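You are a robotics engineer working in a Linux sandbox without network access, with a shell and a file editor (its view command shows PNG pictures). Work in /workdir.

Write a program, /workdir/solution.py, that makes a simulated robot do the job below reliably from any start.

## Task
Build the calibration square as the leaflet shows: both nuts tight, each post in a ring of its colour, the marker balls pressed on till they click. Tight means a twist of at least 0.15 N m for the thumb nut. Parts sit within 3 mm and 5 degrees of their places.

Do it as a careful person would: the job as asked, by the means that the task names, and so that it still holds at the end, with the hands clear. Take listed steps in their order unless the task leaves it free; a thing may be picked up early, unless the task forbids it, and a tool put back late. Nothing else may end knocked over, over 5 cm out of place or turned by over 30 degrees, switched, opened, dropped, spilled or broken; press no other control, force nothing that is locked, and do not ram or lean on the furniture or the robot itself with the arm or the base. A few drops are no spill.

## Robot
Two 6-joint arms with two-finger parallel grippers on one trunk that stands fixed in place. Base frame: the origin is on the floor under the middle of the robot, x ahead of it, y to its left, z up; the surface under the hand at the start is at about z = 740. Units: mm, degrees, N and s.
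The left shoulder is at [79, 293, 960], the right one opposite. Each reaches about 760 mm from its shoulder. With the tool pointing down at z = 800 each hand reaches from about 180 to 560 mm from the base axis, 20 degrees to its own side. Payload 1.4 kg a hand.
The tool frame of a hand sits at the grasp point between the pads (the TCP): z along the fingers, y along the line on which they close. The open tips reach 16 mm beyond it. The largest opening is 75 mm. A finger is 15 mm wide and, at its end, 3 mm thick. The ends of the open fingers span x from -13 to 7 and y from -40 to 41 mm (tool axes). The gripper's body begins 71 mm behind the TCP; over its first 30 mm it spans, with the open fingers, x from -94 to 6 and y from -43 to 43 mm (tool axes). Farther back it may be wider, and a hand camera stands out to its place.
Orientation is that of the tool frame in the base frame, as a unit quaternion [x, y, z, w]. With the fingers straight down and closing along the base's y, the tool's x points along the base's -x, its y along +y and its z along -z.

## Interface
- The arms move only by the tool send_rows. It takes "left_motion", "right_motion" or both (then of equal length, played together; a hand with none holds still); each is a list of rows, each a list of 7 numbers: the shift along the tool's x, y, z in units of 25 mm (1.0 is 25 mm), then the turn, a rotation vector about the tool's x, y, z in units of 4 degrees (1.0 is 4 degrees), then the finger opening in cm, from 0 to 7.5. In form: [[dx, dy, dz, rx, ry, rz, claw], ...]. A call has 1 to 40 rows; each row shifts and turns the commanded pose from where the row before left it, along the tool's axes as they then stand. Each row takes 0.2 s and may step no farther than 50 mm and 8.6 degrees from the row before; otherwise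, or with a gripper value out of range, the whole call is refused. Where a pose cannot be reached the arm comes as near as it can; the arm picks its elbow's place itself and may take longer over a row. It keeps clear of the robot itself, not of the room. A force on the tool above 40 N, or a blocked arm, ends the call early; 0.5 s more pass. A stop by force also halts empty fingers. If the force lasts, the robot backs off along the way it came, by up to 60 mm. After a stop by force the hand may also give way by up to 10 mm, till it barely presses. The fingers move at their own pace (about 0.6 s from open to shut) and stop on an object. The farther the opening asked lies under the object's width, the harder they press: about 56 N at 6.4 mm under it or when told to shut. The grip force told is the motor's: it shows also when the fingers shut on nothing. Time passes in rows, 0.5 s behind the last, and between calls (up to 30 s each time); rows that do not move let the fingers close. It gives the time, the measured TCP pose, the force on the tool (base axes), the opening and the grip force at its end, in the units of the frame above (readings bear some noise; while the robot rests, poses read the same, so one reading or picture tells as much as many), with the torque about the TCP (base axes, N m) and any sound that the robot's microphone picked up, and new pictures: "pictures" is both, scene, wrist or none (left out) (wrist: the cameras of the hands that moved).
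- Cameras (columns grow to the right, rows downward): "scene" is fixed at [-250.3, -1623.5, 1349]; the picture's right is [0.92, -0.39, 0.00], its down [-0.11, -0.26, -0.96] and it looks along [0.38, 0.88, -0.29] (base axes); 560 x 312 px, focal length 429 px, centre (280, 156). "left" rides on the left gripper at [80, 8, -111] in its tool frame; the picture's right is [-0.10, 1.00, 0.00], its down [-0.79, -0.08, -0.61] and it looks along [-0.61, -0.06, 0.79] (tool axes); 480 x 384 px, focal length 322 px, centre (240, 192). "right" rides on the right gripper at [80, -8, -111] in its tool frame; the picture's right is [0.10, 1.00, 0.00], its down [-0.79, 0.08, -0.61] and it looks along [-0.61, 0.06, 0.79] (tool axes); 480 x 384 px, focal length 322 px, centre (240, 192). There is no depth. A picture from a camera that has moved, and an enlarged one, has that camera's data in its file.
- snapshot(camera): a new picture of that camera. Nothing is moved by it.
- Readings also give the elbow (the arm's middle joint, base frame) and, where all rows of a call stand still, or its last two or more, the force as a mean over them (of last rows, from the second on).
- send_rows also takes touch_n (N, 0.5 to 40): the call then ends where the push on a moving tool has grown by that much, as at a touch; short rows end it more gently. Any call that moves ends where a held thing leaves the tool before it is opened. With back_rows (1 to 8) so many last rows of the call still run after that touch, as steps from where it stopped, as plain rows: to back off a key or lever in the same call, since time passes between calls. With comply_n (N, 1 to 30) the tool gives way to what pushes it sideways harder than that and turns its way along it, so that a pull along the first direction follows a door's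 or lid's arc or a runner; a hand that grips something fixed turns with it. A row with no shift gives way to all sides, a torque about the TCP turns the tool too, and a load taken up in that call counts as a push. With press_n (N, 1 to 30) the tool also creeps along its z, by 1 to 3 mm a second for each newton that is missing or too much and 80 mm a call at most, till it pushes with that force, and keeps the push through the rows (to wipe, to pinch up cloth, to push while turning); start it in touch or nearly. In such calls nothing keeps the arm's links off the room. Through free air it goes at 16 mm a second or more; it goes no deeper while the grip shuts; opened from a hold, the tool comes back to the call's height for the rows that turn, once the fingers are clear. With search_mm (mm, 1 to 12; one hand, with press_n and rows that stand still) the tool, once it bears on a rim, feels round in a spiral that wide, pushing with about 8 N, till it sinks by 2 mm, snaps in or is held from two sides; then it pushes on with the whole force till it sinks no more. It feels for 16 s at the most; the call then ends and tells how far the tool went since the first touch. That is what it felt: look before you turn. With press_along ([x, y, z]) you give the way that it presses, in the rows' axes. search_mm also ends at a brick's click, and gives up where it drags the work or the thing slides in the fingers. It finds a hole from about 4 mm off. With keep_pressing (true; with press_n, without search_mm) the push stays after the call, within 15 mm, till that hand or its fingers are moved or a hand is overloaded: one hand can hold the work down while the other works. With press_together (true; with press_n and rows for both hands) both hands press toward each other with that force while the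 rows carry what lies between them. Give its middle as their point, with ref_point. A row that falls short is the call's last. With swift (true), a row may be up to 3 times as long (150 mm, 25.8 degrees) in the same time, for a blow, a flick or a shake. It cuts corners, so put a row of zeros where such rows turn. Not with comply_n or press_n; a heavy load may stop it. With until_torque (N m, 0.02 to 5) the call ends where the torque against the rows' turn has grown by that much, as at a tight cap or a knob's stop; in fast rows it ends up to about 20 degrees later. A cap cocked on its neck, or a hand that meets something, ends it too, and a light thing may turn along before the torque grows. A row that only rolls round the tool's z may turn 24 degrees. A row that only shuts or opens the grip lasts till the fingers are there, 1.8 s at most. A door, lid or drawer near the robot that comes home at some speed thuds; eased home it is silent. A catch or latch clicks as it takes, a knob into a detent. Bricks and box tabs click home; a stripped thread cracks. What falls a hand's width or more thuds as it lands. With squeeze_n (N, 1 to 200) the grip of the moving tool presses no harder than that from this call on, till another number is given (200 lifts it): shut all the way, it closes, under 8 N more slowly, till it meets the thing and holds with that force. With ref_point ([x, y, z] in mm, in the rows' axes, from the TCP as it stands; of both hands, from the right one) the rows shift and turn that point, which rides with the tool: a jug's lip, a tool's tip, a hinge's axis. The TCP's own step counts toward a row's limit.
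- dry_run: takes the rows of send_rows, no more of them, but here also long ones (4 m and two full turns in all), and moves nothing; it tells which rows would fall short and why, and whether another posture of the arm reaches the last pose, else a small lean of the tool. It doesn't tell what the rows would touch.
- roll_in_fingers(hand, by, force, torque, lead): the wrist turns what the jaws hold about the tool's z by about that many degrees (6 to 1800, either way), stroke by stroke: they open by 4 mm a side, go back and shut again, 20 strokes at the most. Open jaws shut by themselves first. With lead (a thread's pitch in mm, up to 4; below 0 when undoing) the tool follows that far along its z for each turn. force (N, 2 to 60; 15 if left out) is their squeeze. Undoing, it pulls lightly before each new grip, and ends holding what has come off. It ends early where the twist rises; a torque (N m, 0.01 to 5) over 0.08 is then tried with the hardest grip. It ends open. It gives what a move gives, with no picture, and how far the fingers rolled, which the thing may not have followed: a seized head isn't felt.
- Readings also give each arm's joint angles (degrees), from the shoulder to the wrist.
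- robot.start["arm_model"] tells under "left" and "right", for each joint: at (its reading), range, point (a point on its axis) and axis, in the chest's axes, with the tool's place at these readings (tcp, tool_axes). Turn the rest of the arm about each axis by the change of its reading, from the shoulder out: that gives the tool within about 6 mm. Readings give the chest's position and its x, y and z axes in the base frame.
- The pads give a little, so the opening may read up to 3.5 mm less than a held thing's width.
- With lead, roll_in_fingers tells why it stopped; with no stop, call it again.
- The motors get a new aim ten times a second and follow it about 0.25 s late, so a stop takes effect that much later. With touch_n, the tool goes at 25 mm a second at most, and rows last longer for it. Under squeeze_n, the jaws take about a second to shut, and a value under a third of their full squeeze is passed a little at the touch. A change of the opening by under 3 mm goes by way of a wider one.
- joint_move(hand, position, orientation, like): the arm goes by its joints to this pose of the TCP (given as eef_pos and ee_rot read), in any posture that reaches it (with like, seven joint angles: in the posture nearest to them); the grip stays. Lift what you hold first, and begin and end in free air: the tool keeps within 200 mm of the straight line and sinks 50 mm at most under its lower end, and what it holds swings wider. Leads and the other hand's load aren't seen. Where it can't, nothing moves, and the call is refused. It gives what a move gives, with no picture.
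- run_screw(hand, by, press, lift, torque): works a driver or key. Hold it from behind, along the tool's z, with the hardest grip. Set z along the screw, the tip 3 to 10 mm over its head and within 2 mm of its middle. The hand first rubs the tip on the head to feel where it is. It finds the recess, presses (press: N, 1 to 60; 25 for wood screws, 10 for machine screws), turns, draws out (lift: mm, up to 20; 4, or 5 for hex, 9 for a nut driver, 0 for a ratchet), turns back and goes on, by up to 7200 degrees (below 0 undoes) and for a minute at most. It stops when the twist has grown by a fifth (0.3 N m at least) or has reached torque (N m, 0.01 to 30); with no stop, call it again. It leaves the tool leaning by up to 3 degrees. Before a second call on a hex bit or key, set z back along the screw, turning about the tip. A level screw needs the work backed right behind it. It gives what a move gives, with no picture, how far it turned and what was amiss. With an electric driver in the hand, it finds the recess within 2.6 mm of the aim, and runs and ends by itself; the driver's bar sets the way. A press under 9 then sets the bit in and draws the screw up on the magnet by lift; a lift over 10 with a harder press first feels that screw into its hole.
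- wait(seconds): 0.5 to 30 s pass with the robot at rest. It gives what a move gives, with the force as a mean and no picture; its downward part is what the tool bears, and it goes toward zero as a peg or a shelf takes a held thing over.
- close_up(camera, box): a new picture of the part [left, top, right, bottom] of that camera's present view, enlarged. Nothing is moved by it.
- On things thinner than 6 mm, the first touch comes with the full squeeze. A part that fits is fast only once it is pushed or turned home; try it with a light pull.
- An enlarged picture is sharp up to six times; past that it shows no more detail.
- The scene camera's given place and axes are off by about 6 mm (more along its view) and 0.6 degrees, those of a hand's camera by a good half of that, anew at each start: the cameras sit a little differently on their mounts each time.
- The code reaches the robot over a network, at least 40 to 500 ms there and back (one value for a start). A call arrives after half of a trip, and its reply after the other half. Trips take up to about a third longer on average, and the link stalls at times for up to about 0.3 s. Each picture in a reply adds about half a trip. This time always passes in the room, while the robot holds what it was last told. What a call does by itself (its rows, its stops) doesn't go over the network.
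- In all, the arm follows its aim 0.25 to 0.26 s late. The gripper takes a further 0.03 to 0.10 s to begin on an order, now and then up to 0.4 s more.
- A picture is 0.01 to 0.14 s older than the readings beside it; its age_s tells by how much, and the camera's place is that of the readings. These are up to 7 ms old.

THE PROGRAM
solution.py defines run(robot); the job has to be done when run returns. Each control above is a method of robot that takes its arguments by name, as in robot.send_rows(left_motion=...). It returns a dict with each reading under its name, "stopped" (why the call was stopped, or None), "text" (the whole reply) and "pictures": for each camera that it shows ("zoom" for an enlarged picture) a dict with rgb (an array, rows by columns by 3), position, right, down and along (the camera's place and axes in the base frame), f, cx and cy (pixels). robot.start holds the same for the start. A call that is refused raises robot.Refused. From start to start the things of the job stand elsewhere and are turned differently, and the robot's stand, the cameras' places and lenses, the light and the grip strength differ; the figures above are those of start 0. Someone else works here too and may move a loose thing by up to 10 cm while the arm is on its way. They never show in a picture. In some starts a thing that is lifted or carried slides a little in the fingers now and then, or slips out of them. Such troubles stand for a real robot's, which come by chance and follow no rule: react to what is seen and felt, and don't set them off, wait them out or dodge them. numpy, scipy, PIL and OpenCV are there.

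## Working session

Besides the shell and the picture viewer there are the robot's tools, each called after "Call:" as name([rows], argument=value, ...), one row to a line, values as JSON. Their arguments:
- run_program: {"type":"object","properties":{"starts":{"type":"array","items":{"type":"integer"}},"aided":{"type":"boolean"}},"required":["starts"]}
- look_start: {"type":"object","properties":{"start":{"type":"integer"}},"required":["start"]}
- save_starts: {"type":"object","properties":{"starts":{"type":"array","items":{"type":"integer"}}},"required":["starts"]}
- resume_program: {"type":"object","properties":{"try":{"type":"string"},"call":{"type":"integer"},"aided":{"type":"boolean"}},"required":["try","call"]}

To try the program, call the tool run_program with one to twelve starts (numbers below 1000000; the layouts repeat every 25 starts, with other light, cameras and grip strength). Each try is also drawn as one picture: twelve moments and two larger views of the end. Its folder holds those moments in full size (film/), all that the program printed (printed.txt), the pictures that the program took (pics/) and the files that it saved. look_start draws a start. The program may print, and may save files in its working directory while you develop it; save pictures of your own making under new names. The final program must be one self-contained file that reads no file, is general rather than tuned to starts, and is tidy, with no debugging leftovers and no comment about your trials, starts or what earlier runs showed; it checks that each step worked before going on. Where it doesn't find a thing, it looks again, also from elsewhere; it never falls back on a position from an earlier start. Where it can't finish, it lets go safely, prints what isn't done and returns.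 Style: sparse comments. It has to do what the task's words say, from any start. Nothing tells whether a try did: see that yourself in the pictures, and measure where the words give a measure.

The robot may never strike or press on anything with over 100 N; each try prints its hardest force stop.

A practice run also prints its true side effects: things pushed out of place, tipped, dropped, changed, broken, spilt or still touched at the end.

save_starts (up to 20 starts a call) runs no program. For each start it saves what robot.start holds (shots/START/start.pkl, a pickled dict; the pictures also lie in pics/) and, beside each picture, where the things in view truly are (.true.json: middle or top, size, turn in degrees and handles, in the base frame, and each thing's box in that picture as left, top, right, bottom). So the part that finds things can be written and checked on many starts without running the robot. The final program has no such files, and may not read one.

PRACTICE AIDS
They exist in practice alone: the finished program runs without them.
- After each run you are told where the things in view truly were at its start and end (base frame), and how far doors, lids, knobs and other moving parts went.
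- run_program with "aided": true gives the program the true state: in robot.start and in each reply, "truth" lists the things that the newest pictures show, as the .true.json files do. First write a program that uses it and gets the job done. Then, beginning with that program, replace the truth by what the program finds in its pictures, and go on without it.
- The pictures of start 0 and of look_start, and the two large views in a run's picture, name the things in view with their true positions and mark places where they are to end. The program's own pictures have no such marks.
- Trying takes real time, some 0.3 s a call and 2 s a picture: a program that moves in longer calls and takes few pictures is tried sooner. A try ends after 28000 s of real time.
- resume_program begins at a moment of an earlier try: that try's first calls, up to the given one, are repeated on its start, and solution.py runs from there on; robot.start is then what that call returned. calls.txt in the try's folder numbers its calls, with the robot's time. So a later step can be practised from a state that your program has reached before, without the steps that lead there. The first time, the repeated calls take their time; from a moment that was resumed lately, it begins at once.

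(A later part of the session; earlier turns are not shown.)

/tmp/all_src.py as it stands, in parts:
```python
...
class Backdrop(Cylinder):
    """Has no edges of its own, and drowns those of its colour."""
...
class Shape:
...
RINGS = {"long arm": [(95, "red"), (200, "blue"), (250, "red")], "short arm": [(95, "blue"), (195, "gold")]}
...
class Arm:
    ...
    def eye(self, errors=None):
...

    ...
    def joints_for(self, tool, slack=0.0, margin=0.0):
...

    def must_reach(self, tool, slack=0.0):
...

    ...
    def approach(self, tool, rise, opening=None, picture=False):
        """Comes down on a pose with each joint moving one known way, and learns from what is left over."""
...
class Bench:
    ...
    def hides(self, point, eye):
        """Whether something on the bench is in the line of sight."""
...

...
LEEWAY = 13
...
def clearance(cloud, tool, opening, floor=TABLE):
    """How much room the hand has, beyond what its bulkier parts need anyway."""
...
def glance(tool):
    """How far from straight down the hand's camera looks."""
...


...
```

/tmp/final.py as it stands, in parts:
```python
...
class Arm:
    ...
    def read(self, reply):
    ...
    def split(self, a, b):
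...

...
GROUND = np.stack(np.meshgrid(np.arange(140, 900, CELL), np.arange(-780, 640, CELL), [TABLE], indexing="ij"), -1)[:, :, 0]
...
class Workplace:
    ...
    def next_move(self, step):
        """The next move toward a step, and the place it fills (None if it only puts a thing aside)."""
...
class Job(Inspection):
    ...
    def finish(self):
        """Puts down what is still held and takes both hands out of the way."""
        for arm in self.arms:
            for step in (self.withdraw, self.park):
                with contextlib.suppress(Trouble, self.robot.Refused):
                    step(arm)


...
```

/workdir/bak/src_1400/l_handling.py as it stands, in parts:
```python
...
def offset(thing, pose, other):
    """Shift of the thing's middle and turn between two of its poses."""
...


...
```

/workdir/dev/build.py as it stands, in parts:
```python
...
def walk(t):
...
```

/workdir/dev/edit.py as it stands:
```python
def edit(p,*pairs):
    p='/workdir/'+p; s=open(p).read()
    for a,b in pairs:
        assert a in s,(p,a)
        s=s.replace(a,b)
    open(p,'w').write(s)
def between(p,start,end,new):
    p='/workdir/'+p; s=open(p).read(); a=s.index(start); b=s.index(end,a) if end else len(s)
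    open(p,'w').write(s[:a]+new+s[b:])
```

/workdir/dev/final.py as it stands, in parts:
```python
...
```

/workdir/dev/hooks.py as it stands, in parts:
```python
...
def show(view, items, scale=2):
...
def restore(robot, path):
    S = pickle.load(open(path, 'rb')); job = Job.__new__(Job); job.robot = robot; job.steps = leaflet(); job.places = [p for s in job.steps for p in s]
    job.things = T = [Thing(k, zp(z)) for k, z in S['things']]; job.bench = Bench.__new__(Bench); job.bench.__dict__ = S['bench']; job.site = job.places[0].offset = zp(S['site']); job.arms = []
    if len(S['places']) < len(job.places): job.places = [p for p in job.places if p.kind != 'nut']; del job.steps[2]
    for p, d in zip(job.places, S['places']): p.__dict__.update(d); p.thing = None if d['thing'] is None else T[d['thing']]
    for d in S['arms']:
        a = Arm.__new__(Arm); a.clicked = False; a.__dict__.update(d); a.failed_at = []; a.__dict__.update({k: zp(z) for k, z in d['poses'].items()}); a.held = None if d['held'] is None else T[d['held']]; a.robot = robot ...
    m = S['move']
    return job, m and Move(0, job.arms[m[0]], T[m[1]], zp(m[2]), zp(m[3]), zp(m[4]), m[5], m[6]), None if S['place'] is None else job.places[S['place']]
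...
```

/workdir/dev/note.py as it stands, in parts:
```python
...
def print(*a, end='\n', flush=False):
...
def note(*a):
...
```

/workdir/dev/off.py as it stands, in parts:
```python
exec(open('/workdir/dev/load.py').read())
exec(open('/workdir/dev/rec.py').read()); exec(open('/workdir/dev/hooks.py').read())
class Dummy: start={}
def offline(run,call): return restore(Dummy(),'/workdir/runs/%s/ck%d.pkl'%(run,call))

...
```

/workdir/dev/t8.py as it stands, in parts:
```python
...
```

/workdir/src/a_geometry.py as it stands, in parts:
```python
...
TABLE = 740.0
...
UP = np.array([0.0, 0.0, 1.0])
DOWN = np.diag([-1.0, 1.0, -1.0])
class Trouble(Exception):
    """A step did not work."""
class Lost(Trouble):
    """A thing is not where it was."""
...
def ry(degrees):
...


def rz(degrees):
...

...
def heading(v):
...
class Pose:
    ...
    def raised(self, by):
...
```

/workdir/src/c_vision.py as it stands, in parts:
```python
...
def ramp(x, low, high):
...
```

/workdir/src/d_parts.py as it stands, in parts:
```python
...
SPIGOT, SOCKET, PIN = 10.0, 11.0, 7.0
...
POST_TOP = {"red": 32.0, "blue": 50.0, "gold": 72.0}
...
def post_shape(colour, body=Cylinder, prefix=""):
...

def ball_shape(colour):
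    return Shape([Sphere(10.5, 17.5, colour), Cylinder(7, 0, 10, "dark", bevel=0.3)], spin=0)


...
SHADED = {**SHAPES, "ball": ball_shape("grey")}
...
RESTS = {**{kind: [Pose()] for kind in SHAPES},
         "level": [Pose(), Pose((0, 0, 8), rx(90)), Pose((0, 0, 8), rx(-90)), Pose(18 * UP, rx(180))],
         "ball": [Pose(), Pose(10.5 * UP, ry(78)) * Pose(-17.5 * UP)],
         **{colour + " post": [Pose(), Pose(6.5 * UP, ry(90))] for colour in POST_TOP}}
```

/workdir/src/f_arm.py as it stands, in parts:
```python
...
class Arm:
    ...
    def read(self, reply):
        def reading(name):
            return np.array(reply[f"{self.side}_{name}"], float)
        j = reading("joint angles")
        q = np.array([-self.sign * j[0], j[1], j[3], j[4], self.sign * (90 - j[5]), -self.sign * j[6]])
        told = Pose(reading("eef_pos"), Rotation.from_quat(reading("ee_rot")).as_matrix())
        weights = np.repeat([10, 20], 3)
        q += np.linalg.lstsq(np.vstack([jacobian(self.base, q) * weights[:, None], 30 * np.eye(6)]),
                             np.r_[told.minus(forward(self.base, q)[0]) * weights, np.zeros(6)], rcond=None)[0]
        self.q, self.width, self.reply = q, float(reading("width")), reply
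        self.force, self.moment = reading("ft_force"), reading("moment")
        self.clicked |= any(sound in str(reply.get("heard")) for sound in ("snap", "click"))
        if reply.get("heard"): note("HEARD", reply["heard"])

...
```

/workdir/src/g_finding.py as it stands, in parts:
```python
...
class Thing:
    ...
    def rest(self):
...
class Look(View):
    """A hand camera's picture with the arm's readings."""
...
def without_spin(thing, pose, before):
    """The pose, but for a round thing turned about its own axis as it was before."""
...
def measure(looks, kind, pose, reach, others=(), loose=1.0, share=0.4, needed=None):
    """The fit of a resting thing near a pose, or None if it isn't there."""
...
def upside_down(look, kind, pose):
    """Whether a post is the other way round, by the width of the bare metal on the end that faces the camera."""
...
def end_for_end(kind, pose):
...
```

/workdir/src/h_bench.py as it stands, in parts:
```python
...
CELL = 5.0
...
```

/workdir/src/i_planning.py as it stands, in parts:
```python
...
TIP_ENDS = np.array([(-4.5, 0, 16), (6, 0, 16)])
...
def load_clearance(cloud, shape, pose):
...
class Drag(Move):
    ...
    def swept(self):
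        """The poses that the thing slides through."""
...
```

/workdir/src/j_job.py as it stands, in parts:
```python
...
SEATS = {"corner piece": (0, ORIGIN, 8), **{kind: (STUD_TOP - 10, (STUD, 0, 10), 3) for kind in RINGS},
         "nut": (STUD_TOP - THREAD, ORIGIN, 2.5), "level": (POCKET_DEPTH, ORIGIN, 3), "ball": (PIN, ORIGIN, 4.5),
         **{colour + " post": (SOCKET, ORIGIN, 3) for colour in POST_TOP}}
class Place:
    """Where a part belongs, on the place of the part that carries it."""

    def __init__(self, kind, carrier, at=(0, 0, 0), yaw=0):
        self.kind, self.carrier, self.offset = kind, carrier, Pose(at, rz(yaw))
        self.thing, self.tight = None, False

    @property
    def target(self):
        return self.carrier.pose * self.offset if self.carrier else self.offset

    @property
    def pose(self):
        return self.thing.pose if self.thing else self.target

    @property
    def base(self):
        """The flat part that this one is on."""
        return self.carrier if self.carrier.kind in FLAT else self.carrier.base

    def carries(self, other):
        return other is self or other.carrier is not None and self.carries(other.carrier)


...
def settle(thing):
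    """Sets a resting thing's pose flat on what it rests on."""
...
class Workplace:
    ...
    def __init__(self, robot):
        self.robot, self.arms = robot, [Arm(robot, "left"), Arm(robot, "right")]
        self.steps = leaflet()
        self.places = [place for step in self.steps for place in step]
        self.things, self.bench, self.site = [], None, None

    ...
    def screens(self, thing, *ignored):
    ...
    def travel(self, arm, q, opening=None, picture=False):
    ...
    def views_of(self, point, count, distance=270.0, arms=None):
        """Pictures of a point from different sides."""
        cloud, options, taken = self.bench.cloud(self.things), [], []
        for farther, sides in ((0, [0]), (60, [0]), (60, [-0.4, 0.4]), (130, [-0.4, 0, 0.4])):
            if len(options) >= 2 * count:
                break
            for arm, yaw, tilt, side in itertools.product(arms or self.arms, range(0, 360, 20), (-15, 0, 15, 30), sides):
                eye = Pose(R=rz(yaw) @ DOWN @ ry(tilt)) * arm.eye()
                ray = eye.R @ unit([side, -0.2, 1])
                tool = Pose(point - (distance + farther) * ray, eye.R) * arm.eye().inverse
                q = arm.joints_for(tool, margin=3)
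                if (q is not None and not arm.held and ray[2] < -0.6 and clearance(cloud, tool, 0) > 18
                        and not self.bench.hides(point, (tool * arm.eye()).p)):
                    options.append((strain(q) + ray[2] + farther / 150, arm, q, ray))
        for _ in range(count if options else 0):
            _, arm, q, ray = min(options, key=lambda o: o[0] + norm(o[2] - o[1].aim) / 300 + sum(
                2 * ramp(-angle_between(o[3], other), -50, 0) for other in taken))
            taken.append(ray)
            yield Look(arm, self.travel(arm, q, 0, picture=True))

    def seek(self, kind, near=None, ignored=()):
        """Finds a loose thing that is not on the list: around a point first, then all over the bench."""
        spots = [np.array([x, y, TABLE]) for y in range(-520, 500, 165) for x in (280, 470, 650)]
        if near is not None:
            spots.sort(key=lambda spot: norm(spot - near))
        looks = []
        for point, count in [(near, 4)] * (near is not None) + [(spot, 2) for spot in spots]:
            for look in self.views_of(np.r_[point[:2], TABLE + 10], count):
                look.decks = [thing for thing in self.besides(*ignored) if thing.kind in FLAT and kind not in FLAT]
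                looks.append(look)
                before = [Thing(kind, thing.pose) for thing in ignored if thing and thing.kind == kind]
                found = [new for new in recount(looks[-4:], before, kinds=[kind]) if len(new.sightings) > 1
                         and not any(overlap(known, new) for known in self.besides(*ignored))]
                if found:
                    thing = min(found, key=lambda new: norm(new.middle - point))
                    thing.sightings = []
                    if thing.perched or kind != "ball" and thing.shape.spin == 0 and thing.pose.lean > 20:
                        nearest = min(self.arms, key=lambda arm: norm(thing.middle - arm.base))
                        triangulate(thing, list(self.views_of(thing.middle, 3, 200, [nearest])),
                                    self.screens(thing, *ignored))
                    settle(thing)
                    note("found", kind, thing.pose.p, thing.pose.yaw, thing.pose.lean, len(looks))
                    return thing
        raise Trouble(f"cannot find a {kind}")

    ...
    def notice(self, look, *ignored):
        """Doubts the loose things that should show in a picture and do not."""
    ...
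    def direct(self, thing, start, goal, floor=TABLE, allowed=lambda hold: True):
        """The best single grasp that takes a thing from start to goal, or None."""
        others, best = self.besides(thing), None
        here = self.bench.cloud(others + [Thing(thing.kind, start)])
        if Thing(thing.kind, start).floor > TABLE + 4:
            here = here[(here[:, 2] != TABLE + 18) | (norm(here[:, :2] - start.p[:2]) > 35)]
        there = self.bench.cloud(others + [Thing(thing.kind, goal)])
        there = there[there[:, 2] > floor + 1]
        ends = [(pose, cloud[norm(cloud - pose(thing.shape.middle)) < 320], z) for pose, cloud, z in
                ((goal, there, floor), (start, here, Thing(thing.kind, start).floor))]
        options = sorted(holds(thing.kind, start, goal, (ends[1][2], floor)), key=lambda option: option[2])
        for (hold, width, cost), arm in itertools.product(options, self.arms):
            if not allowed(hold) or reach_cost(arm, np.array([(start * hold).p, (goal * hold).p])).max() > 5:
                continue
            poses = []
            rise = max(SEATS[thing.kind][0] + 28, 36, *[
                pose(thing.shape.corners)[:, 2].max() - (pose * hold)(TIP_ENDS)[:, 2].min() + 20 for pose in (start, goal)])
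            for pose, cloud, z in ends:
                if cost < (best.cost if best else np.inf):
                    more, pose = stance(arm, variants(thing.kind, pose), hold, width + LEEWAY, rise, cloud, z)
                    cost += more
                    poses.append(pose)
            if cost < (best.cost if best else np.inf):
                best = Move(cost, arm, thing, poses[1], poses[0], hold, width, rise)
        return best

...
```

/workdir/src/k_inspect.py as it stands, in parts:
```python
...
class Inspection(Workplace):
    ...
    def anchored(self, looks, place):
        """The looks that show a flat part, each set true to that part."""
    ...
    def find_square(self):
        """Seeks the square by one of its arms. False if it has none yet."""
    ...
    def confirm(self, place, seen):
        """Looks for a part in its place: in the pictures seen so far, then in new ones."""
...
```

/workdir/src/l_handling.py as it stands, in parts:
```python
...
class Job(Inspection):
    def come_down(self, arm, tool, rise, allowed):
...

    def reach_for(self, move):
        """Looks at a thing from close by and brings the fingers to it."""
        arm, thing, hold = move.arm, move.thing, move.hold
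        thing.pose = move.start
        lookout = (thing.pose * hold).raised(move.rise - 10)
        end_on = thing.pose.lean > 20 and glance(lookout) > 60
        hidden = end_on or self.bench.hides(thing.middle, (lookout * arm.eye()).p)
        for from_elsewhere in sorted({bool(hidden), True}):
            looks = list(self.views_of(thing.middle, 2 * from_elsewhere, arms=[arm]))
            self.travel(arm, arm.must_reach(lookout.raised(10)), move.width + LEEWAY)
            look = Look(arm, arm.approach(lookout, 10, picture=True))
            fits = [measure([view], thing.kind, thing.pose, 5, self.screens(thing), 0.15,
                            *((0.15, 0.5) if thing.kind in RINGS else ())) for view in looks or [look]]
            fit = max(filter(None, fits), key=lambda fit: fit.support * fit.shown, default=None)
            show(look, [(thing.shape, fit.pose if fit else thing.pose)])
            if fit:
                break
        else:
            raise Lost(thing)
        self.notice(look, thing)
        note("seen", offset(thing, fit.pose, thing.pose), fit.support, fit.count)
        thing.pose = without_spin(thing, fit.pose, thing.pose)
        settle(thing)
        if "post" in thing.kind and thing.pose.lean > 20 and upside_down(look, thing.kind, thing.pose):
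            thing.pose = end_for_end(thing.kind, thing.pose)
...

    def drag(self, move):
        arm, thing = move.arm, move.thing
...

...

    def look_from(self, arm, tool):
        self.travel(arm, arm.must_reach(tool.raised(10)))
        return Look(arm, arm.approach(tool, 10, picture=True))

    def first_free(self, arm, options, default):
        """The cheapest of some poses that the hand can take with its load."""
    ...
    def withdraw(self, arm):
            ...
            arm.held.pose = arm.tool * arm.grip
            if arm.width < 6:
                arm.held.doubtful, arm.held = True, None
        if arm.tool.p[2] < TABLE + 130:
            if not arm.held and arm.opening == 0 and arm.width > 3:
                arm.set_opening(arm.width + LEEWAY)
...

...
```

```bash
cd /workdir/dev; python - <<'E'
from edit import edit, between
between('src/l_handling.py','    def reach_for(self, move):','    def drag(self, move):','''    def look_from(self, arm, tool, opening=None):
        self.travel(arm, arm.must_reach(tool.raised(10)), opening)
        return Look(arm, arm.approach(tool, 10, picture=True))

    def other_views(self, arm, thing):
        """Pictures of a thing from other sides. A fallen post is seen best from over one of its ends."""
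        if thing.fallen_post:
            cloud = self.bench.cloud(self.things)
            for rise, tilt, flip in itertools.product((40, 70), (0, 15, -10), (0, 180)):
                tool = Pose(thing.middle + rise * UP, rz(heading(thing.pose.R[:, 2]) + flip) @ DOWN @ ry(tilt))
                if (all(arm.joints_for(pose, margin=3) is not None for pose in (tool, tool.raised(10)))
                        and clearance(cloud, tool, 40) > 10):
                    return [self.look_from(arm, tool, 40)]
        return list(self.views_of(thing.middle, 2, arms=[arm]))

    def reach_for(self, move):
        """Looks at a thing from close by and brings the fingers to it."""
        arm, thing, hold = move.arm, move.thing, move.hold
        thing.pose = move.start
        lookout = (thing.pose * hold).raised(move.rise - 10)
        poor_view = (thing.fallen_post and not 28 < glance(lookout) < 60
                     or self.bench.hides(thing.middle, (lookout * arm.eye()).p))
        shares = (0.15, 0.5) if thing.kind in RINGS else ()
        for from_elsewhere in [True] if poor_view else [False, True]:
            views = self.other_views(arm, thing) if from_elsewhere else []
            look = self.look_from(arm, lookout, move.width + LEEWAY)
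            fits = [(fit, view) for view in views or [look]
                    for fit in [measure([view], thing.kind, thing.pose, 5, self.screens(thing), 0.15, *shares)] if fit]
            show(look, [(thing.shape, fits[0][0].pose if fits else thing.pose)])
            if fits:
                break
        else:
            raise Lost(thing)
        fit, view = max(fits, key=lambda option: option[0].support * option[0].shown)
        self.notice(look, thing)
        note("seen", offset(thing, fit.pose, thing.pose), fit.support, fit.count)
        thing.pose = without_spin(thing, fit.pose, thing.pose)
        settle(thing)
        if thing.fallen_post and upside_down(view, thing.kind, thing.pose):
            thing.pose = end_for_end(thing.kind, thing.pose)
            raise Trouble(f"the {thing.kind} lies the other way round")
        self.come_down(arm, thing.pose * hold, move.rise - 10, [2.0, 3.0, 2.0])

''')
edit('src/l_handling.py',("""    def look_from(self, arm, tool):
        self.travel(arm, arm.must_reach(tool.raised(10)))
        return Look(arm, arm.approach(tool, 10, picture=True))

""",""),
("""            if arm.width < 6:
                arm.held.doubtful, arm.held = True, None
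""","""            if arm.width < 6:
                arm.held.pose = arm.held.pose.raised(TABLE - arm.held.floor)
                arm.held.doubtful, arm.held = True, None
"""))
edit('src/g_finding.py',("""    @property
    def middle(self):""","""    @property
    def fallen_post(self):
        return "post" in self.kind and self.pose.lean > 20

    @property
    def middle(self):"""))
edit('src/j_job.py',
("self.things, self.bench, self.site = [], None, None","self.things, self.bench, self.site, self.vain_searches = [], None, None, 0"),
("""        spots = [np.array([x, y, TABLE]) for y in range(-520, 500, 165) for x in (280, 470, 650)]
""","""        beside = rz(137 * self.vain_searches)[:, 0] * 50 * (self.vain_searches > 0)
        spots = [beside + (x, y, TABLE) for y in range(-520, 500, 165) for x in (280, 470, 650)]
"""),
("[(spot, 2) for spot in spots]","[(spot, 2 + (self.vain_searches > 0)) for spot in spots]"),
("""        raise Trouble(f"cannot find a {kind}")""","""        self.vain_searches += 1
        raise Trouble(f"cannot find a {kind}")"""))
edit('dev/hooks.py',("job.robot = robot; job.steps","job.robot = robot; job.vain_searches = 0; job.steps"))
E
grep -n "def between" -A8 edit.py; sed -n '/class Job/,/def drag/p' ../src/l_handling.py | head -20; cat ../src/a_geometry.py ../src/b_shapes.py | head -330
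```

```text
7:def between(p,start,end,new):
8-    p='/workdir/'+p; s=open(p).read(); a=s.index(start); b=s.index(end,a) if end else len(s)
9-    open(p,'w').write(s[:a]+new+s[b:])
class Job(Inspection):
    def come_down(self, arm, tool, rise, allowed):
        for _ in range(4):
            arm.approach(tool, rise)
            miss = tool.inverse * arm.tool
            if np.all(np.abs(miss.p) < allowed):
                break
            note("  again", miss.p)
            arm.lift(rise)

    def look_from(self, arm, tool, opening=None):
        self.travel(arm, arm.must_reach(tool.raised(10)), opening)
        return Look(arm, arm.approach(tool, 10, picture=True))

    def other_views(self, arm, thing):
        """Pictures of a thing from other sides. A fallen post is seen best from over one of its ends."""
        if thing.fallen_post:
            cloud = self.bench.cloud(self.things)
            for rise, tilt, flip in itertools.product((40, 70), (0, 15, -10), (0, 180)):
                tool = Pose(thing.middle + rise * UP, rz(heading(thing.pose.R[:, 2]) + flip) @ DOWN @ ry(tilt))
"""Builds the calibration square: corner piece, arms, thumb nuts, levels, posts and marker balls."""
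import contextlib
import copy
import functools
import itertools
import math

import cv2
import numpy as np
from scipy import ndimage
from scipy.spatial import ConvexHull
from scipy.spatial.transform import Rotation

TABLE = 740.0
ORIGIN = np.zeros(3)
UP = np.array([0.0, 0.0, 1.0])
DOWN = np.diag([-1.0, 1.0, -1.0])


class Trouble(Exception):
    """A step did not work."""


class Lost(Trouble):
    """A thing is not where it was."""

    def __init__(self, thing):
        super().__init__(f"the {thing.kind} is not where it should be")
        self.thing = thing


class Stopped(Trouble):
    """The robot ended a move early."""


# ---------------------------------------------------------------- geometry

def rx(degrees):
    c, s = math.cos(math.radians(degrees)), math.sin(math.radians(degrees))
    return np.array([[1, 0, 0], [0, c, -s], [0, s, c]])


def ry(degrees):
    c, s = math.cos(math.radians(degrees)), math.sin(math.radians(degrees))
    return np.array([[c, 0, s], [0, 1, 0], [-s, 0, c]])


def rz(degrees):
    c, s = math.cos(math.radians(degrees)), math.sin(math.radians(degrees))
    return np.array([[c, -s, 0], [s, c, 0], [0, 0, 1]])


def rotation(vector):
    return cv2.Rodrigues(np.radians(np.asarray(vector, float)))[0]


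def turn_of(R):
    return np.degrees(cv2.Rodrigues(np.ascontiguousarray(R))[0].ravel())


def norm(v):
    v = np.asarray(v, float)
    return np.sqrt(np.einsum("...i,...i", v, v))


def cross(a, b):
    return a[..., [1, 2, 0]] * b[..., [2, 0, 1]] - a[..., [2, 0, 1]] * b[..., [1, 2, 0]]


def unit(v):
    v = np.asarray(v, float)
    return v / np.maximum(norm(v), 1e-9)[..., None]


def wrap(angle, period=360):
    return (angle + period / 2) % period - period / 2


def angle_between(a, b):
    return np.degrees(np.arccos(np.clip(unit(a) @ unit(b), -1, 1)))


def heading(v):
    return np.degrees(np.arctan2(v[1], v[0]))


def swing(a, b):
    """The smallest rotation that takes direction a to direction b."""
    return rotation(unit(cross(a, b) + 1e-12) * angle_between(a, b))


class Pose:
    def __init__(self, p=(0, 0, 0), R=None):
        self.p = np.array(p, float)
        self.R = np.eye(3) if R is None else R

    @staticmethod
    def flat(x, y, yaw=0.0, z=TABLE):
        return Pose((x, y, z), rz(yaw))

    def __mul__(self, other):
        return Pose(self.p + self.R @ other.p, self.R @ other.R)

    def __call__(self, points):
        return np.asarray(points, float) @ self.R.T + self.p

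    def local(self, points):
        return (np.asarray(points, float) - self.p) @ self.R

    @property
    def inverse(self):
        return Pose(-self.p @ self.R, self.R.T)

    @property
    def yaw(self):
        return heading(self.R[:, 0])

    @property
    def lean(self):
        return angle_between(self.R[:, 2], UP)

    @property
    def trued(self):
        return Pose(self.p, Rotation.from_matrix(self.R).as_matrix())

    def shifted(self, by):
        return Pose(self.p + by, self.R)

    def raised(self, by):
        return self.shifted(by * UP)

    def turned(self, R, about):
        return Pose(about + R @ (self.p - about), R @ self.R)

    def nudged(self, step):
        return Pose(self.p + step[:3], rotation(step[3:]) @ self.R)

    def minus(self, other):
        return np.r_[self.p - other.p, turn_of(self.R @ other.R.T)]


# ---------------------------------------------------------------- shapes

def ring_points(count, phase=0.0):
    a = np.radians(phase) + np.arange(count) * 2 * np.pi / count
    return np.c_[np.cos(a), np.sin(a), np.zeros(count)]


def line_points(a, b, spacing=2.0):
    count = int(np.clip(round(norm(b - a) / spacing), 3, 40))
    return a + ((np.arange(count) + 0.5) / count)[:, None] * (b - a)


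class Solid:
    """A convex body. outline(eye) gives points, tangents and outward directions of its contour."""

    def __init__(self, corners, colour):
        self.corners, self.colour = np.asarray(corners, float), colour
        self.planes = np.unique(ConvexHull(self.corners).equations.round(5), axis=0)

    def entry(self, eye, rays, grow=0.0):
        """How far along each ray the body begins (inf: missed)."""
        slope = rays @ self.planes[:, :3].T
        slope[np.abs(slope) < 1e-9] = 1e-9
        t = (grow - self.planes[:, :3] @ eye - self.planes[:, 3]) / slope
        first, last = np.where(slope < 0, t, -np.inf).max(1), np.where(slope > 0, t, np.inf).min(1)
        return np.where((first < last) & (last > 0), first, np.inf)

    def distance(self, points):
        return (points @ self.planes[:, :3].T + self.planes[:, 3]).max(-1)


class Prism(Solid):
    def __init__(self, polygon, z0, z1, colour, bevel=0.0):
        polygon = np.asarray(polygon, float)[:, :2]
        super().__init__([(x, y, z) for x, y in polygon for z in (z0, z1)], colour)
        side = unit(np.roll(polygon, -1, 0) - polygon) @ [[0, -1, 0], [1, 0, 0]]
        before = np.roll(side, 1, 0)
        core = np.c_[polygon, np.zeros(len(polygon))]
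        core -= bevel * (side + before) / (1 + (side * before).sum(1))[:, None]
        low, high = core + (z0 + bevel) * UP, core + (z1 - bevel) * UP
        rows = []
        for i in range(len(core)):
            j = (i + 1) % len(core)
            for a, b, m, n in ((low[i], low[j], side[i], -UP), (high[i], high[j], side[i], UP),
                               (low[i], high[i], side[i], before[i])):
                rows += [(p, unit(b - a), m, n) for p in line_points(a, b)]
        self.edges, self.bevel = np.array(rows).transpose(1, 0, 2), bevel

    def outline(self, eye):
        return contour(eye, *self.edges, self.bevel)


def contour(eye, points, tangents, face, other, bevel):
    ray = eye - points
    keep = (ray * face).sum(1) * (ray * other).sum(1) < 0
    out = unit(cross(tangents, ray))
    out *= np.sign((out * (face + other)).sum(1))[:, None]
    return points + bevel * out, tangents, out, keep


def box(x0, x1, half, z0, z1, colour, bevel=0.0, yaw=0):
    corners = np.array([(x0, -half, 0), (x1, -half, 0), (x1, half, 0), (x0, half, 0)])
    return Prism(corners @ rz(yaw).T, z0, z1, colour, bevel)


class Cylinder(Solid):
    def __init__(self, radius, z0, z1, colour, at=(0, 0), bevel=0.0):
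        self.at, self.radius, self.span, self.bevel = np.array([*at, 0.0]), radius, (z0, z1), bevel
        super().__init__([self.at + p * radius + z * UP for p in ring_points(16) for z in (z0, z1)], colour)

    def outline(self, eye):
        radial = ring_points(40)
        parts = []
        for z, face in ((self.span[0] + self.bevel, -UP), (self.span[1] - self.bevel, UP)):
            rim = self.at + radial * (self.radius - self.bevel) + z * UP
            parts.append(contour(eye, rim, cross(UP, radial), radial, np.tile(face, (40, 1)), self.bevel))
        flat = (eye - self.at) * [1, 1, 0]
        spread = np.degrees(np.arccos(min(self.radius / norm(flat), 1)))
        for sign in (-1, 1):
            out = rz(sign * spread) @ unit(flat)
            foot = self.at + out * self.radius
            points = line_points(foot + self.span[0] * UP, foot + self.span[1] * UP, 1.2)
            count = len(points)
            parts.append((points, np.tile(UP, (count, 1)), np.tile(out, (count, 1)), np.ones(count, bool)))
        return [np.concatenate(column) for column in zip(*parts)]


class Backdrop(Cylinder):
    """Has no edges of its own, and drowns those of its colour."""

    def outline(self, eye):
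        return [column[:0] for column in super().outline(eye)]


class Rims(Cylinder):
    """Shows only its ends, as between two fingers."""

    def outline(self, eye):
        return [column[:80] for column in super().outline(eye)]


class Sphere(Solid):
    def __init__(self, radius, z, colour):
        self.centre, self.radius = z * UP, radius
        shell = [p * np.cos(a) + np.sin(a) * UP for a in np.radians(range(-75, 76, 30)) for p in ring_points(12)]
        super().__init__(self.centre + radius * np.array(shell + [UP, -UP]), colour)

    def outline(self, eye):
        ray = eye - self.centre
        radial = ring_points(64) @ swing(UP, ray).T
        k = self.radius / norm(ray)
        out = radial * np.sqrt(1 - k * k) + k * unit(ray)
        return self.centre + self.radius * out, cross(unit(ray), radial), out, np.ones(64, bool)


class Mark:
    """A painted or drilled figure on an upward face."""

    def __init__(self, points, tangents, colour, around):
        self.points, self.tangents, self.colour, self.around = points, tangents, colour, around

    def outline(self, eye):
        return self.points, self.tangents, cross(self.tangents, UP), eye[2] > self.points[:, 2] + 10


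def oval(centre, radius, colour, around, minor=None):
    radial, size = ring_points(36 if radius > 5 else 20), np.array([radius, minor or radius, 0])
    return Mark(centre + radial * size, unit(cross(UP, radial) * size), colour, around)


def strip(x0, x1, y0, y1, z, colour, around):
    corners = np.array([(x0, y0, z), (x1, y0, z), (x1, y1, z), (x0, y1, z)], float)
    sides = [(line_points(a, b, 1.5), unit(b - a)) for a, b in zip(corners, np.roll(corners, -1, 0))]
    return Mark(np.vstack([p for p, _ in sides]), np.vstack([np.tile(t, (len(p), 1)) for p, t in sides]),
                colour, around)


class Shape:
    def __init__(self, solids, marks=(), spin=360):
        self.solids, self.marks, self.spin = solids, list(marks), spin
        self.corners = np.vstack([s.corners for s in solids])
        self.middle = (self.corners.min(0) + self.corners.max(0)) / 2

    def entry(self, eye, rays, grow=0.0):
        return np.min([s.entry(eye, rays, grow) for s in self.solids], 0)

    def edges(self, eye):
        """Rows of point, tangent, outward direction, colour inside, colour outside and visibility."""
        rows = []
        for item in [item for item in self.solids + self.marks if item.colour]:
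            points, tangents, out, keep = item.outline(eye)
            if isinstance(item, Solid) and len(points):
                for other in self.solids:
                    if other is not item and other.colour == item.colour:
                        keep = keep & np.isinf(other.entry(eye, points + 0.8 * out - eye, 0.3))
            around = getattr(item, "around", "any")
            rows.append((points, tangents, out, np.full(len(keep), COLOURS.index(item.colour)),
                         np.full(len(keep), COLOURS.index(around)), keep))
        points, tangents, out, inside, outside, keep = [np.concatenate(column) for column in zip(*rows)]
        keep &= self.entry(eye, points - eye, -0.15) > 1 - 1.0 / norm(points - eye)
        return points, tangents, out, inside, outside, keep
```

```bash
cd /workdir; python dev/final.py /tmp/final.py; awk 'length>120 {print FILENAME":"FNR": "$0}' src/*.py | grep -v "note(\|show(" ; cat src/k_nuts.py src/h_bench.py; cat > dev/unused.py <<'E'
import ast,sys,re
src=open('/tmp/final.py').read();tree=ast.parse(src)
words=re.findall(r'\w+',src)
from collections import Counter
c=Counter(words)
for n in ast.walk(tree):
    if isinstance(n,(ast.FunctionDef,ast.ClassDef)) and c[n.name]<2: print('unused def',n.name)
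    if isinstance(n,ast.FunctionDef):
        names=[x for x in ast.walk(n) if isinstance(x,ast.Name)]
        for s in {x.id for x in names if isinstance(x.ctx,ast.Store)}|{a.arg for a in n.args.args}:
            if s not in('_','self') and not any(x.id==s and isinstance(x.ctx,ast.Load) for x in names): print('unused var',n.name,s)
    if isinstance(n,ast.Name) and isinstance(n.ctx,ast.Store) and c[n.id]<2: print('once',n.id)
    if isinstance(n,ast.Attribute) and isinstance(n.ctx,ast.Store) and not any(isinstance(m,ast.Attribute) and m.attr==n.attr and isinstance(m.ctx,ast.Load) for m in ast.walk(tree)): print('attr',n.attr)
E
python dev/unused.py
```

```text
2433 lines
src/d_parts.py:57: SEATED = {**SHADED, **{colour + " post": Shape(post_shape(colour).solids + [Backdrop(11.2, SOCKET - 0.2, SOCKET, colour)], spin=0)
src/g_finding.py:104:             for rest, at in [(rest, at) for rest in RESTS[kind] for at in self.spots(pixel, rest(anchor)[2], shape.spin == 0)]:
src/h_bench.py:6: GROUND = np.stack(np.meshgrid(np.arange(140, 900, CELL), np.arange(-780, 640, CELL), [TABLE], indexing="ij"), -1)[:, :, 0]
src/h_bench.py:59:         p + t * lean - drop * UP for p in (feet[1], feet[-2]) for t in range(0, 400, 20) for drop in range(10, int(0.87 * t), 10)]
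src/i_planning.py:104:                 yield hold * Pose((0, 0, -back)), width, cost + (sum(leans) / 70) ** 1.5 + ramp(glance(tools[1]), 65, 90)
src/i_planning.py:136:         gaps = [load_clearance(cloud + 30 * UP, self.thing.shape, pose.raised(30)) for pose in (self.start, *self.swept())]
src/j_job.py:135:             for arm, yaw, tilt, side in itertools.product(arms or self.arms, range(0, 360, 20), (-15, 0, 15, 30), sides):
src/j_job.py:212:                 pose(thing.shape.corners)[:, 2].max() - (pose * hold)(TIP_ENDS)[:, 2].min() + 20 for pose in (start, goal)])
src/k_inspect.py:137:             if self.anchored([look for _, look in seen[-4:]], base) or not self.find_square() or not self.confirm(place, []):


# ---------------------------------------------------------------- screwing a nut down

PITCH, NEARLY_DOWN, TWIST = 1.0, 1.4, 0.33


def nut_height(place):
    return place.pose.p[2] - TABLE - DECK


class Screwing:
    """Turns a nut that sits on its stud, stroke by stroke. Bearing down keeps the square from turning along."""

    def __init__(self, arm, place, cloud, push):
        self.arm, self.place, self.nut, self.cloud, self.push = arm, place, place.thing, cloud, push
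        point, _, _, bite, _ = GRASPS["nut"][0]
        self.hold = Pose(point, DOWN) * Pose((-0.75, 0, -bite))
        self.middle = heading(self.nut.pose.p - arm.base)
        yaws = self.middle + np.arange(-132, 133, 4)
        labels, _ = ndimage.label([self.free(yaw) for yaw in yaws])
        self.yaws = yaws[labels == 1 + np.argmax(np.bincount(labels, minlength=2)[1:])]

    def tool(self, yaw):
        return Pose(self.nut.pose.p, rz(yaw)) * self.hold

    def free(self, yaw):
        q = self.arm.joints_for(self.tool(yaw), margin=5)
        return (q is not None and self.arm.joints_for(self.tool(yaw).raised(35), margin=2) is not None
                and clearance(self.cloud, self.tool(yaw), 40) > 1.5
                and clear_of_body(self.arm.tool_at(q + self.arm.yielding(q, self.push))))

    @property
    def yaw(self):
        return self.middle + wrap(self.arm.tool.yaw - 180 - self.middle)

    @property
    def height(self):
        return nut_height(self.place)

    def arc(self, end, push=0.0, step=8.0):
        yaws = np.linspace(self.yaw, end, int(abs(end - self.yaw) / step) + 2)
        return self.arm.track([self.arm.must_reach(self.tool(yaw)) for yaw in yaws], push)

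    def stroke(self, limit, rows):
        """Grips, turns up to a twist and lets go. Gives the twist reached."""
        arm, before, twists = self.arm, self.yaw, [0.0]
        arm.set_opening(0)
        if not 20 < arm.width < 28:
            raise Lost(self.nut)
        aims, easing = self.arc(self.yaws[0], self.push, 6.0 if rows < 5 else 8.0), int(self.push / 4) + 1
        arm.follow(eased(arm.aim, aims[0], easing))
        while aims and twists[-1] < limit and sum(twist > 0.2 for twist in twists) < 7:
            count = 1 if twists[-1] > 0.14 else rows
            arm.follow(aims[:count])
            del aims[:count]
            twists.append(arm.moment[2])
        if max(twists) > 0.14 or extras(arm.reply): note("twists", np.array(twists), extras(arm.reply))
        self.nut.pose = self.nut.pose.raised(-PITCH * (before - self.yaw) / 360)
        arm.follow(eased(arm.aim, arm.must_reach(self.tool(self.yaw)), easing))
        arm.set_opening(40)
        return twists[-1]

    def go_back(self, yaw):
        """Turns the open hand back and measures the nut."""
        arm, nut = self.arm, self.nut
        aims = self.arc(yaw)
        look = Look(arm, arm.follow(aims + aims[-1:], picture=True))
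        fit = Fit([look], nut.shape, nut.pose, [2, 2, 0.7, 0.2, 0.2, 1], 3)
        off = fit.pose.p - nut.pose.p
        print("%.1f,%.1f,%.1f(%.2f)" % (*off[:2], self.height + off[2], fit.support), end=" ")
        if fit.support < 0.45 or norm(off[:2]) > 4:
            show(look, [(nut.shape, fit.pose)])
            raise Lost(nut)
        nut.pose = nut.pose.shifted(off * [0.5, 0.5, 1] if norm(off[:2]) > 2 else off * UP)

    def run_down(self):
        turned = 0
        while self.height > NEARLY_DOWN:
            turned += self.yaw - self.yaws[0]
            if turned > 3600:
                raise Trouble("the nut does not go down")
            if self.stroke(0.2, 11) > 0.2:
                return
            self.go_back(self.yaws[-1])

    def tighten(self):
        for _ in range(int(1300 / np.ptp(self.yaws)) + 2):
            if self.stroke(TWIST, 3) > TWIST - 0.03:
                self.go_back(self.yaw + 8)
                if self.height > 1.2:
                    raise Trouble("the nut jams")
                return
            self.go_back(self.yaws[-1])
        raise Trouble("the nut does not get tight")


# ---------------------------------------------------------------- the bench

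CELL = 5.0
GROUND = np.stack(np.meshgrid(np.arange(140, 900, CELL), np.arange(-780, 640, CELL), [TABLE], indexing="ij"), -1)[:, :, 0]
ROBOT_BODY = np.array([(155, y, z) for y in range(-420, 421, 12) for z in range(755, 876, 20)] + [
    (60 + 60 * x, y0 + 60 * y, z) for x, y, _ in ring_points(24) for y0 in (-300, 300) for z in range(880, 1021, 20)])


@functools.lru_cache(maxsize=None)
def surface(kind):
    points = []
    for solid in SHAPES[kind].solids:
        low, high = solid.corners.min(0), solid.corners.max(0)
        grid = np.array(list(itertools.product(*[np.linspace(a, b, int((b - a) / 7) + 2) for a, b in zip(low, high)])))
        points += [solid.corners, grid[np.abs(solid.distance(grid) + 1.5) < 1.6]]
    return np.vstack(points)


def disc(radius):
    return cv2.getStructuringElement(cv2.MORPH_ELLIPSE, (2 * round(radius / CELL) + 1,) * 2).astype(bool)


def hull_of_largest(mask):
    labels, count = ndimage.label(mask)
    if not count:
        return mask
    cells = np.argwhere(labels == 1 + np.argmax(np.bincount(labels.ravel())[1:]))[:, ::-1].astype(np.int32)
    return cv2.fillConvexPoly(np.zeros(mask.shape, np.uint8), cv2.convexHull(cells), 1) > 0


def ground_picture(looks):
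    """The bench from above: the middle colour of all views."""
    layers = []
    for look in looks:
        look.refresh()
        points = GROUND.reshape(-1, 3)
        seen = (unit(look.camera.p - points)[:, 2] > 0.42) & look.inside(look.project(points))
        seen[seen] = look.sees(points[seen], grow=4)
        rgb = cv2.blur(look.sample(look.project(GROUND)), (2, 2))
        layers.append(np.where(seen.reshape(GROUND.shape[:2])[..., None], np.dstack([tint(rgb), rgb[..., 1]]), np.inf))
    layers = np.sort(layers, 0)
    count = np.isfinite(layers).sum(0, keepdims=True)
    return np.take_along_axis(layers, np.maximum(count - 1, 0) // 2, 0)[0].transpose(2, 0, 1)


def board_points(blob):
    """A wedge-shaped sign that leans back from the blob's near edge."""
    columns = np.flatnonzero(blob.any(0))
    x, y = GROUND[blob.argmax(0)[columns], columns, :2].T
    half = len(y) // 2
    slope = np.clip(np.median((x[-half:] - x[:half]) / (y[-half:] - y[:half])), -0.5, 0.5)
    start = np.median(x - slope * y)
    foot = y[np.abs(x - start - slope * y) < 20]
    lean = rz(-np.degrees(np.arctan(slope))) @ ry(29) @ UP
    feet = [np.array([start + slope * y - 4, y, TABLE]) for y in np.arange(foot.min() - 10, foot.max() + 16, 10)]
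    return [p + t * lean for p in feet for t in range(0, 400, 10)] + [
        p + t * lean - drop * UP for p in (feet[1], feet[-2]) for t in range(0, 400, 20) for drop in range(10, int(0.87 * t), 10)]


class Bench:
    """Where the bench is bare, and what stands on it besides the parts."""

    def __init__(self, looks, things):
        shade, light = ground_picture(looks)
        bare = (np.abs(shade) < 0.06) & (light > 0.5)
        self.top = hull_of_largest(ndimage.binary_opening(bare, disc(10)))
        parts = self.covered(things, 22)
        wood = hull_of_largest(ndimage.binary_opening(self.top & (shade < WOOD), disc(15)))
        other = self.top & ~bare & ~parts & ~wood & np.isfinite(shade)
        pale = other & (shade > 0.06) & (shade < 0.25) & (light > 0.8)
        pale = ndimage.binary_opening(ndimage.binary_closing(pale, disc(10)), disc(10))
        bulky = ndimage.binary_opening(other & (light < 0.65) & ~ndimage.binary_dilation(pale, disc(15)), disc(20))
        points = [ROBOT_BODY, GROUND[wood] + 18 * UP] + [GROUND[bulky][::3] + z * UP for z in (25, 50, 75)]
        labels, count = ndimage.label(pale)
        points += [board_points(labels == i) for i in range(1, count + 1)
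                   if (labels == i).any(0).sum() * CELL > 60 and (labels == i).sum() > 100]
        self.points = np.vstack(points)
        free = self.top & np.isfinite(shade) & ~wood & ~bulky & ~ndimage.binary_opening(other, np.ones((2, 2)))
        self.room = ndimage.distance_transform_edt(np.pad(free, 1))[1:-1, 1:-1] * CELL

    @staticmethod
    def cells(points):
        index = np.round((np.asarray(points)[..., :2] - GROUND[0, 0, :2]) / CELL).astype(int)
        return tuple(np.moveaxis(np.clip(index, 0, np.array(GROUND.shape[:2]) - 1), -1, 0))

    def covered(self, things, margin):
        mask = np.zeros(GROUND.shape[:2], bool)
        for thing in things:
            mask[self.cells(thing.pose(surface(thing.kind)))] = True
        return ndimage.binary_dilation(mask, disc(margin))

    def room_among(self, things):
        """For each cell, how far the nearest thing or edge is."""
        return np.minimum(self.room, ndimage.distance_transform_edt(~self.covered(things, 5)) * CELL + 2)

    def hides(self, point, eye):
        """Whether something on the bench is in the line of sight."""
        near, way = self.points[self.points[:, 2] > TABLE + 20] - point, unit(eye - point)
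        along = near @ way
        return np.any((along > 20) & (along < norm(eye - point)) & (norm(cross(near, way)) < 12))

    def cloud(self, things):
        return np.vstack([self.points] + [thing.pose(surface(thing.kind)) for thing in things])
unused def run
unused def __mul__
unused def __call__
attr spread
attr around
attr force
```

```bash
cd /workdir/dev; grep -n "\.spread" ../src/*.py; python - <<'E'
from edit import edit
edit('src/d_parts.py',("""SEATED = {**SHADED, **{colour + " post": Shape(post_shape(colour).solids + [Backdrop(11.2, SOCKET - 0.2, SOCKET, colour)], spin=0)
                       for colour in POST_TOP}}
""","""SEATED = {**SHADED, **{colour + " post": seated_post_shape(colour) for colour in POST_TOP}}
"""),("""def ball_shape(colour):""","""def seated_post_shape(colour):
    return Shape(post_shape(colour).solids + [Backdrop(11.2, SOCKET - 0.2, SOCKET, colour)], spin=0)


def ball_shape(colour):"""))
edit('src/g_finding.py',("""            for rest, at in [(rest, at) for rest in RESTS[kind] for at in self.spots(pixel, rest(anchor)[2], shape.spin == 0)]:
""","""            for rest, at in [(rest, at) for rest in RESTS[kind]
                             for at in self.spots(pixel, rest(anchor)[2], shape.spin == 0)]:
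"""))
edit('src/h_bench.py',("""GROUND = np.stack(np.meshgrid(np.arange(140, 900, CELL), np.arange(-780, 640, CELL), [TABLE], indexing="ij"), -1)[:, :, 0]
""","""GROUND = np.array([[(x, y, TABLE) for y in np.arange(-780, 640, CELL)] for x in np.arange(140, 900, CELL)])
"""),("""    return [p + t * lean for p in feet for t in range(0, 400, 10)] + [
        p + t * lean - drop * UP for p in (feet[1], feet[-2]) for t in range(0, 400, 20) for drop in range(10, int(0.87 * t), 10)]
""","""    sides = [p + t * lean - drop * UP for p in (feet[1], feet[-2]) for t in range(0, 400, 20)
             for drop in range(10, int(0.87 * t), 10)]
    return [p + t * lean for p in feet for t in range(0, 400, 10)] + sides
"""))
edit('src/i_planning.py',("""                yield hold * Pose((0, 0, -back)), width, cost + (sum(leans) / 70) ** 1.5 + ramp(glance(tools[1]), 65, 90)
""","""                awkward = (sum(leans) / 70) ** 1.5 + ramp(glance(tools[1]), 65, 90)
                yield hold * Pose((0, 0, -back)), width, cost + awkward
"""),("""        gaps = [load_clearance(cloud + 30 * UP, self.thing.shape, pose.raised(30)) for pose in (self.start, *self.swept())]
""","""        gaps = [load_clearance(cloud + 30 * UP, self.thing.shape, pose.raised(30))
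                for pose in (self.start, *self.swept())]
"""))
edit('src/j_job.py',("""            for arm, yaw, tilt, side in itertools.product(arms or self.arms, range(0, 360, 20), (-15, 0, 15, 30), sides):
""","""            for arm, yaw, tilt, side in itertools.product(arms, range(0, 360, 20), (-15, 0, 15, 30), sides):
"""),("""        cloud, options, taken = self.bench.cloud(self.things), [], []
""","""        arms, cloud, options, taken = arms or self.arms, self.bench.cloud(self.things), [], []
"""),("""            rise = max(SEATS[thing.kind][0] + 28, 36, *[
                pose(thing.shape.corners)[:, 2].max() - (pose * hold)(TIP_ENDS)[:, 2].min() + 20 for pose in (start, goal)])
""","""            overlaps = [pose(thing.shape.corners)[:, 2].max() - (pose * hold)(TIP_ENDS)[:, 2].min()
                        for pose in (start, goal)]
            rise = max(SEATS[thing.kind][0] + 28, max(overlaps) + 20, 36)
"""),("""            if cost < (best.cost if best else np.inf):
                best = Move""","""            if cost < (best.cost if best else np.inf):
                best = Move"""))
edit('src/k_inspect.py',("""            if self.anchored([look for _, look in seen[-4:]], base) or not self.find_square() or not self.confirm(place, []):
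""","""            base_in_place = self.anchored([look for _, look in seen[-4:]], base)
            if base_in_place or not self.find_square() or not self.confirm(place, []):
"""))
edit('src/f_arm.py',("""        self.force, self.moment = reading("ft_force"), reading("moment")
""","""        self.moment = reading("moment")
        self.force = reading("ft_force")  # dev
"""))
E
cat ../src/c_vision.py | sed -n '/^class Fit/,$p'
```

```text
../src/c_vision.py:174:        self.spread = np.sqrt(np.diag(np.linalg.inv(self.information + stiffness)))
class Fit:
    """A shape's pose fitted to its edges in some views.

    spread: prior deviations, mm and degrees, of a shift along and a turn about the axes of frame.
    """

    def __init__(self, views, shape, pose, spread, reach=6.0, others=(), frame=np.eye(3), prior=None):
        centre = Pose(shape.middle)
        prior, at = (prior or pose) * centre, pose * centre
        both = np.kron(np.eye(2), frame)
        stiffness = both @ np.diag(1 / np.square(np.array(spread, float))) @ both.T
        self.support, self.count, self.information = 0.0, 0, np.zeros((6, 6))
        for reach in [r for r in (reach, reach * 0.6, reach * 0.35) if r > 1.2] + [1.2, 0.6]:
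            found = [(view, *view.find_edges(shape, at * centre.inverse, reach, others)[1:]) for view in views]
            found = [f for f in found if len(f[1])]
            if not found or np.concatenate([f[4] > 0.2 for f in found]).mean() < 0.35:
                self.support, self.count = 0.0, 0
                break
            for scale in (0.5, 0.3, 0.2, 0.12):
                self.information, pull, good = np.zeros((6, 6)), np.zeros(6), []
                for view, points, pixels, normal, strength in found:
                    world = at(points - shape.middle)
                    depth = np.maximum(view.camera.local(world)[:, 2], 10)
                    seen = view.project(world)
                    miss = ((pixels - seen) * normal).sum(1)
                    slant = -((seen - view.centre) * normal).sum(1) / view.f
                    push = np.c_[normal, slant] @ view.camera.R.T * (view.f / depth)[:, None]
                    J = np.c_[push, np.radians(cross(world - at.p, push))]
                    per_mm = view.f / depth
                    width = np.maximum(scale * reach * per_mm, 0.5)
                    weight = strength / (1 + (miss / width) ** 2) ** (2 if scale < 0.25 else 1)
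                    weight /= np.maximum(0.7 * width, np.hypot(0.8, 0.15 * per_mm)) ** 2
                    J_weighted = J * weight[:, None]
                    # Blur makes a thing look a little larger or smaller, so its size counts for less.
                    swell = J_weighted.sum(0) / (weight.sum() + 8)
                    self.information += J.T @ J_weighted - np.outer(swell, J_weighted.sum(0))
                    pull += J_weighted.T @ miss - swell * (weight @ miss)
                    good.append((strength > 0.2) & (np.abs(miss) < np.maximum(0.4 * per_mm, 1.0)))
                at = at.nudged(np.linalg.solve(self.information + stiffness, pull - stiffness @ at.minus(prior)))
                self.support, self.count = np.concatenate(good).mean(), int(np.concatenate(good).sum())
        self.pose = at * centre.inverse
        self.shown = len(np.concatenate(good)) / sum(shape.edges(self.pose.local(view.camera.p))[5].sum()
                                                     for view in views) if self.count else 0.0
        self.spread = np.sqrt(np.diag(np.linalg.inv(self.information + stiffness)))
```

```bash
cd /workdir/dev; grep -n "prior" ../src/*.py | grep -v c_vision; python - <<'E'
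from edit import edit
edit('src/c_vision.py',("        self.spread = np.sqrt(np.diag(np.linalg.inv(self.information + stiffness)))\n",""),
(", frame=np.eye(3), prior=None):",", frame=np.eye(3)):"),("prior, at = (prior or pose) * centre, pose * centre","prior = at = pose * centre"))
edit('src/l_handling.py',("with contextlib.suppress(Trouble, self.robot.Refused):","with contextlib.suppress(Trouble, ValueError, self.robot.Refused):"))
E
cd ..; python dev/final.py /tmp/final.py; python dev/unused.py; awk 'length>120' /tmp/final.py; cp -r src bak/src_0240; cd dev; sed -i 's/^for xy,yaw,r in .*/for xy,yaw,r in (((451,-320),270,1),):/' t10.py; cat > t10.py <<'E'
exec(open('t8.py').read().split("if __name__")[0])
job,_,_=offline('051_start52',638)
print(GROUND.shape,GROUND.dtype,GROUND[1,2])
m,p=job.next_move(job.steps[5]);print(m.thing.kind,m.cost,m.rise)
t=[t for t in job.loose if t.fallen_post][0]
job.look_from=lambda arm,tool,o=None:print(tool.p,glance(tool))
print(job.other_views(job.arms[1],t))
E
python t10.py; cd ..; python dev/build.py rec note hooks t_c
```

```text
2441 lines
unused def run
unused def __mul__
unused def __call__
attr around
(152, 284, 3) float64 [ 145. -770.  740.]
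ball 0.10981643176471277 37.50000000000091
[ 478.26 -153.08  786.5 ] 37.67359333983045
[None]
2592 lines
```

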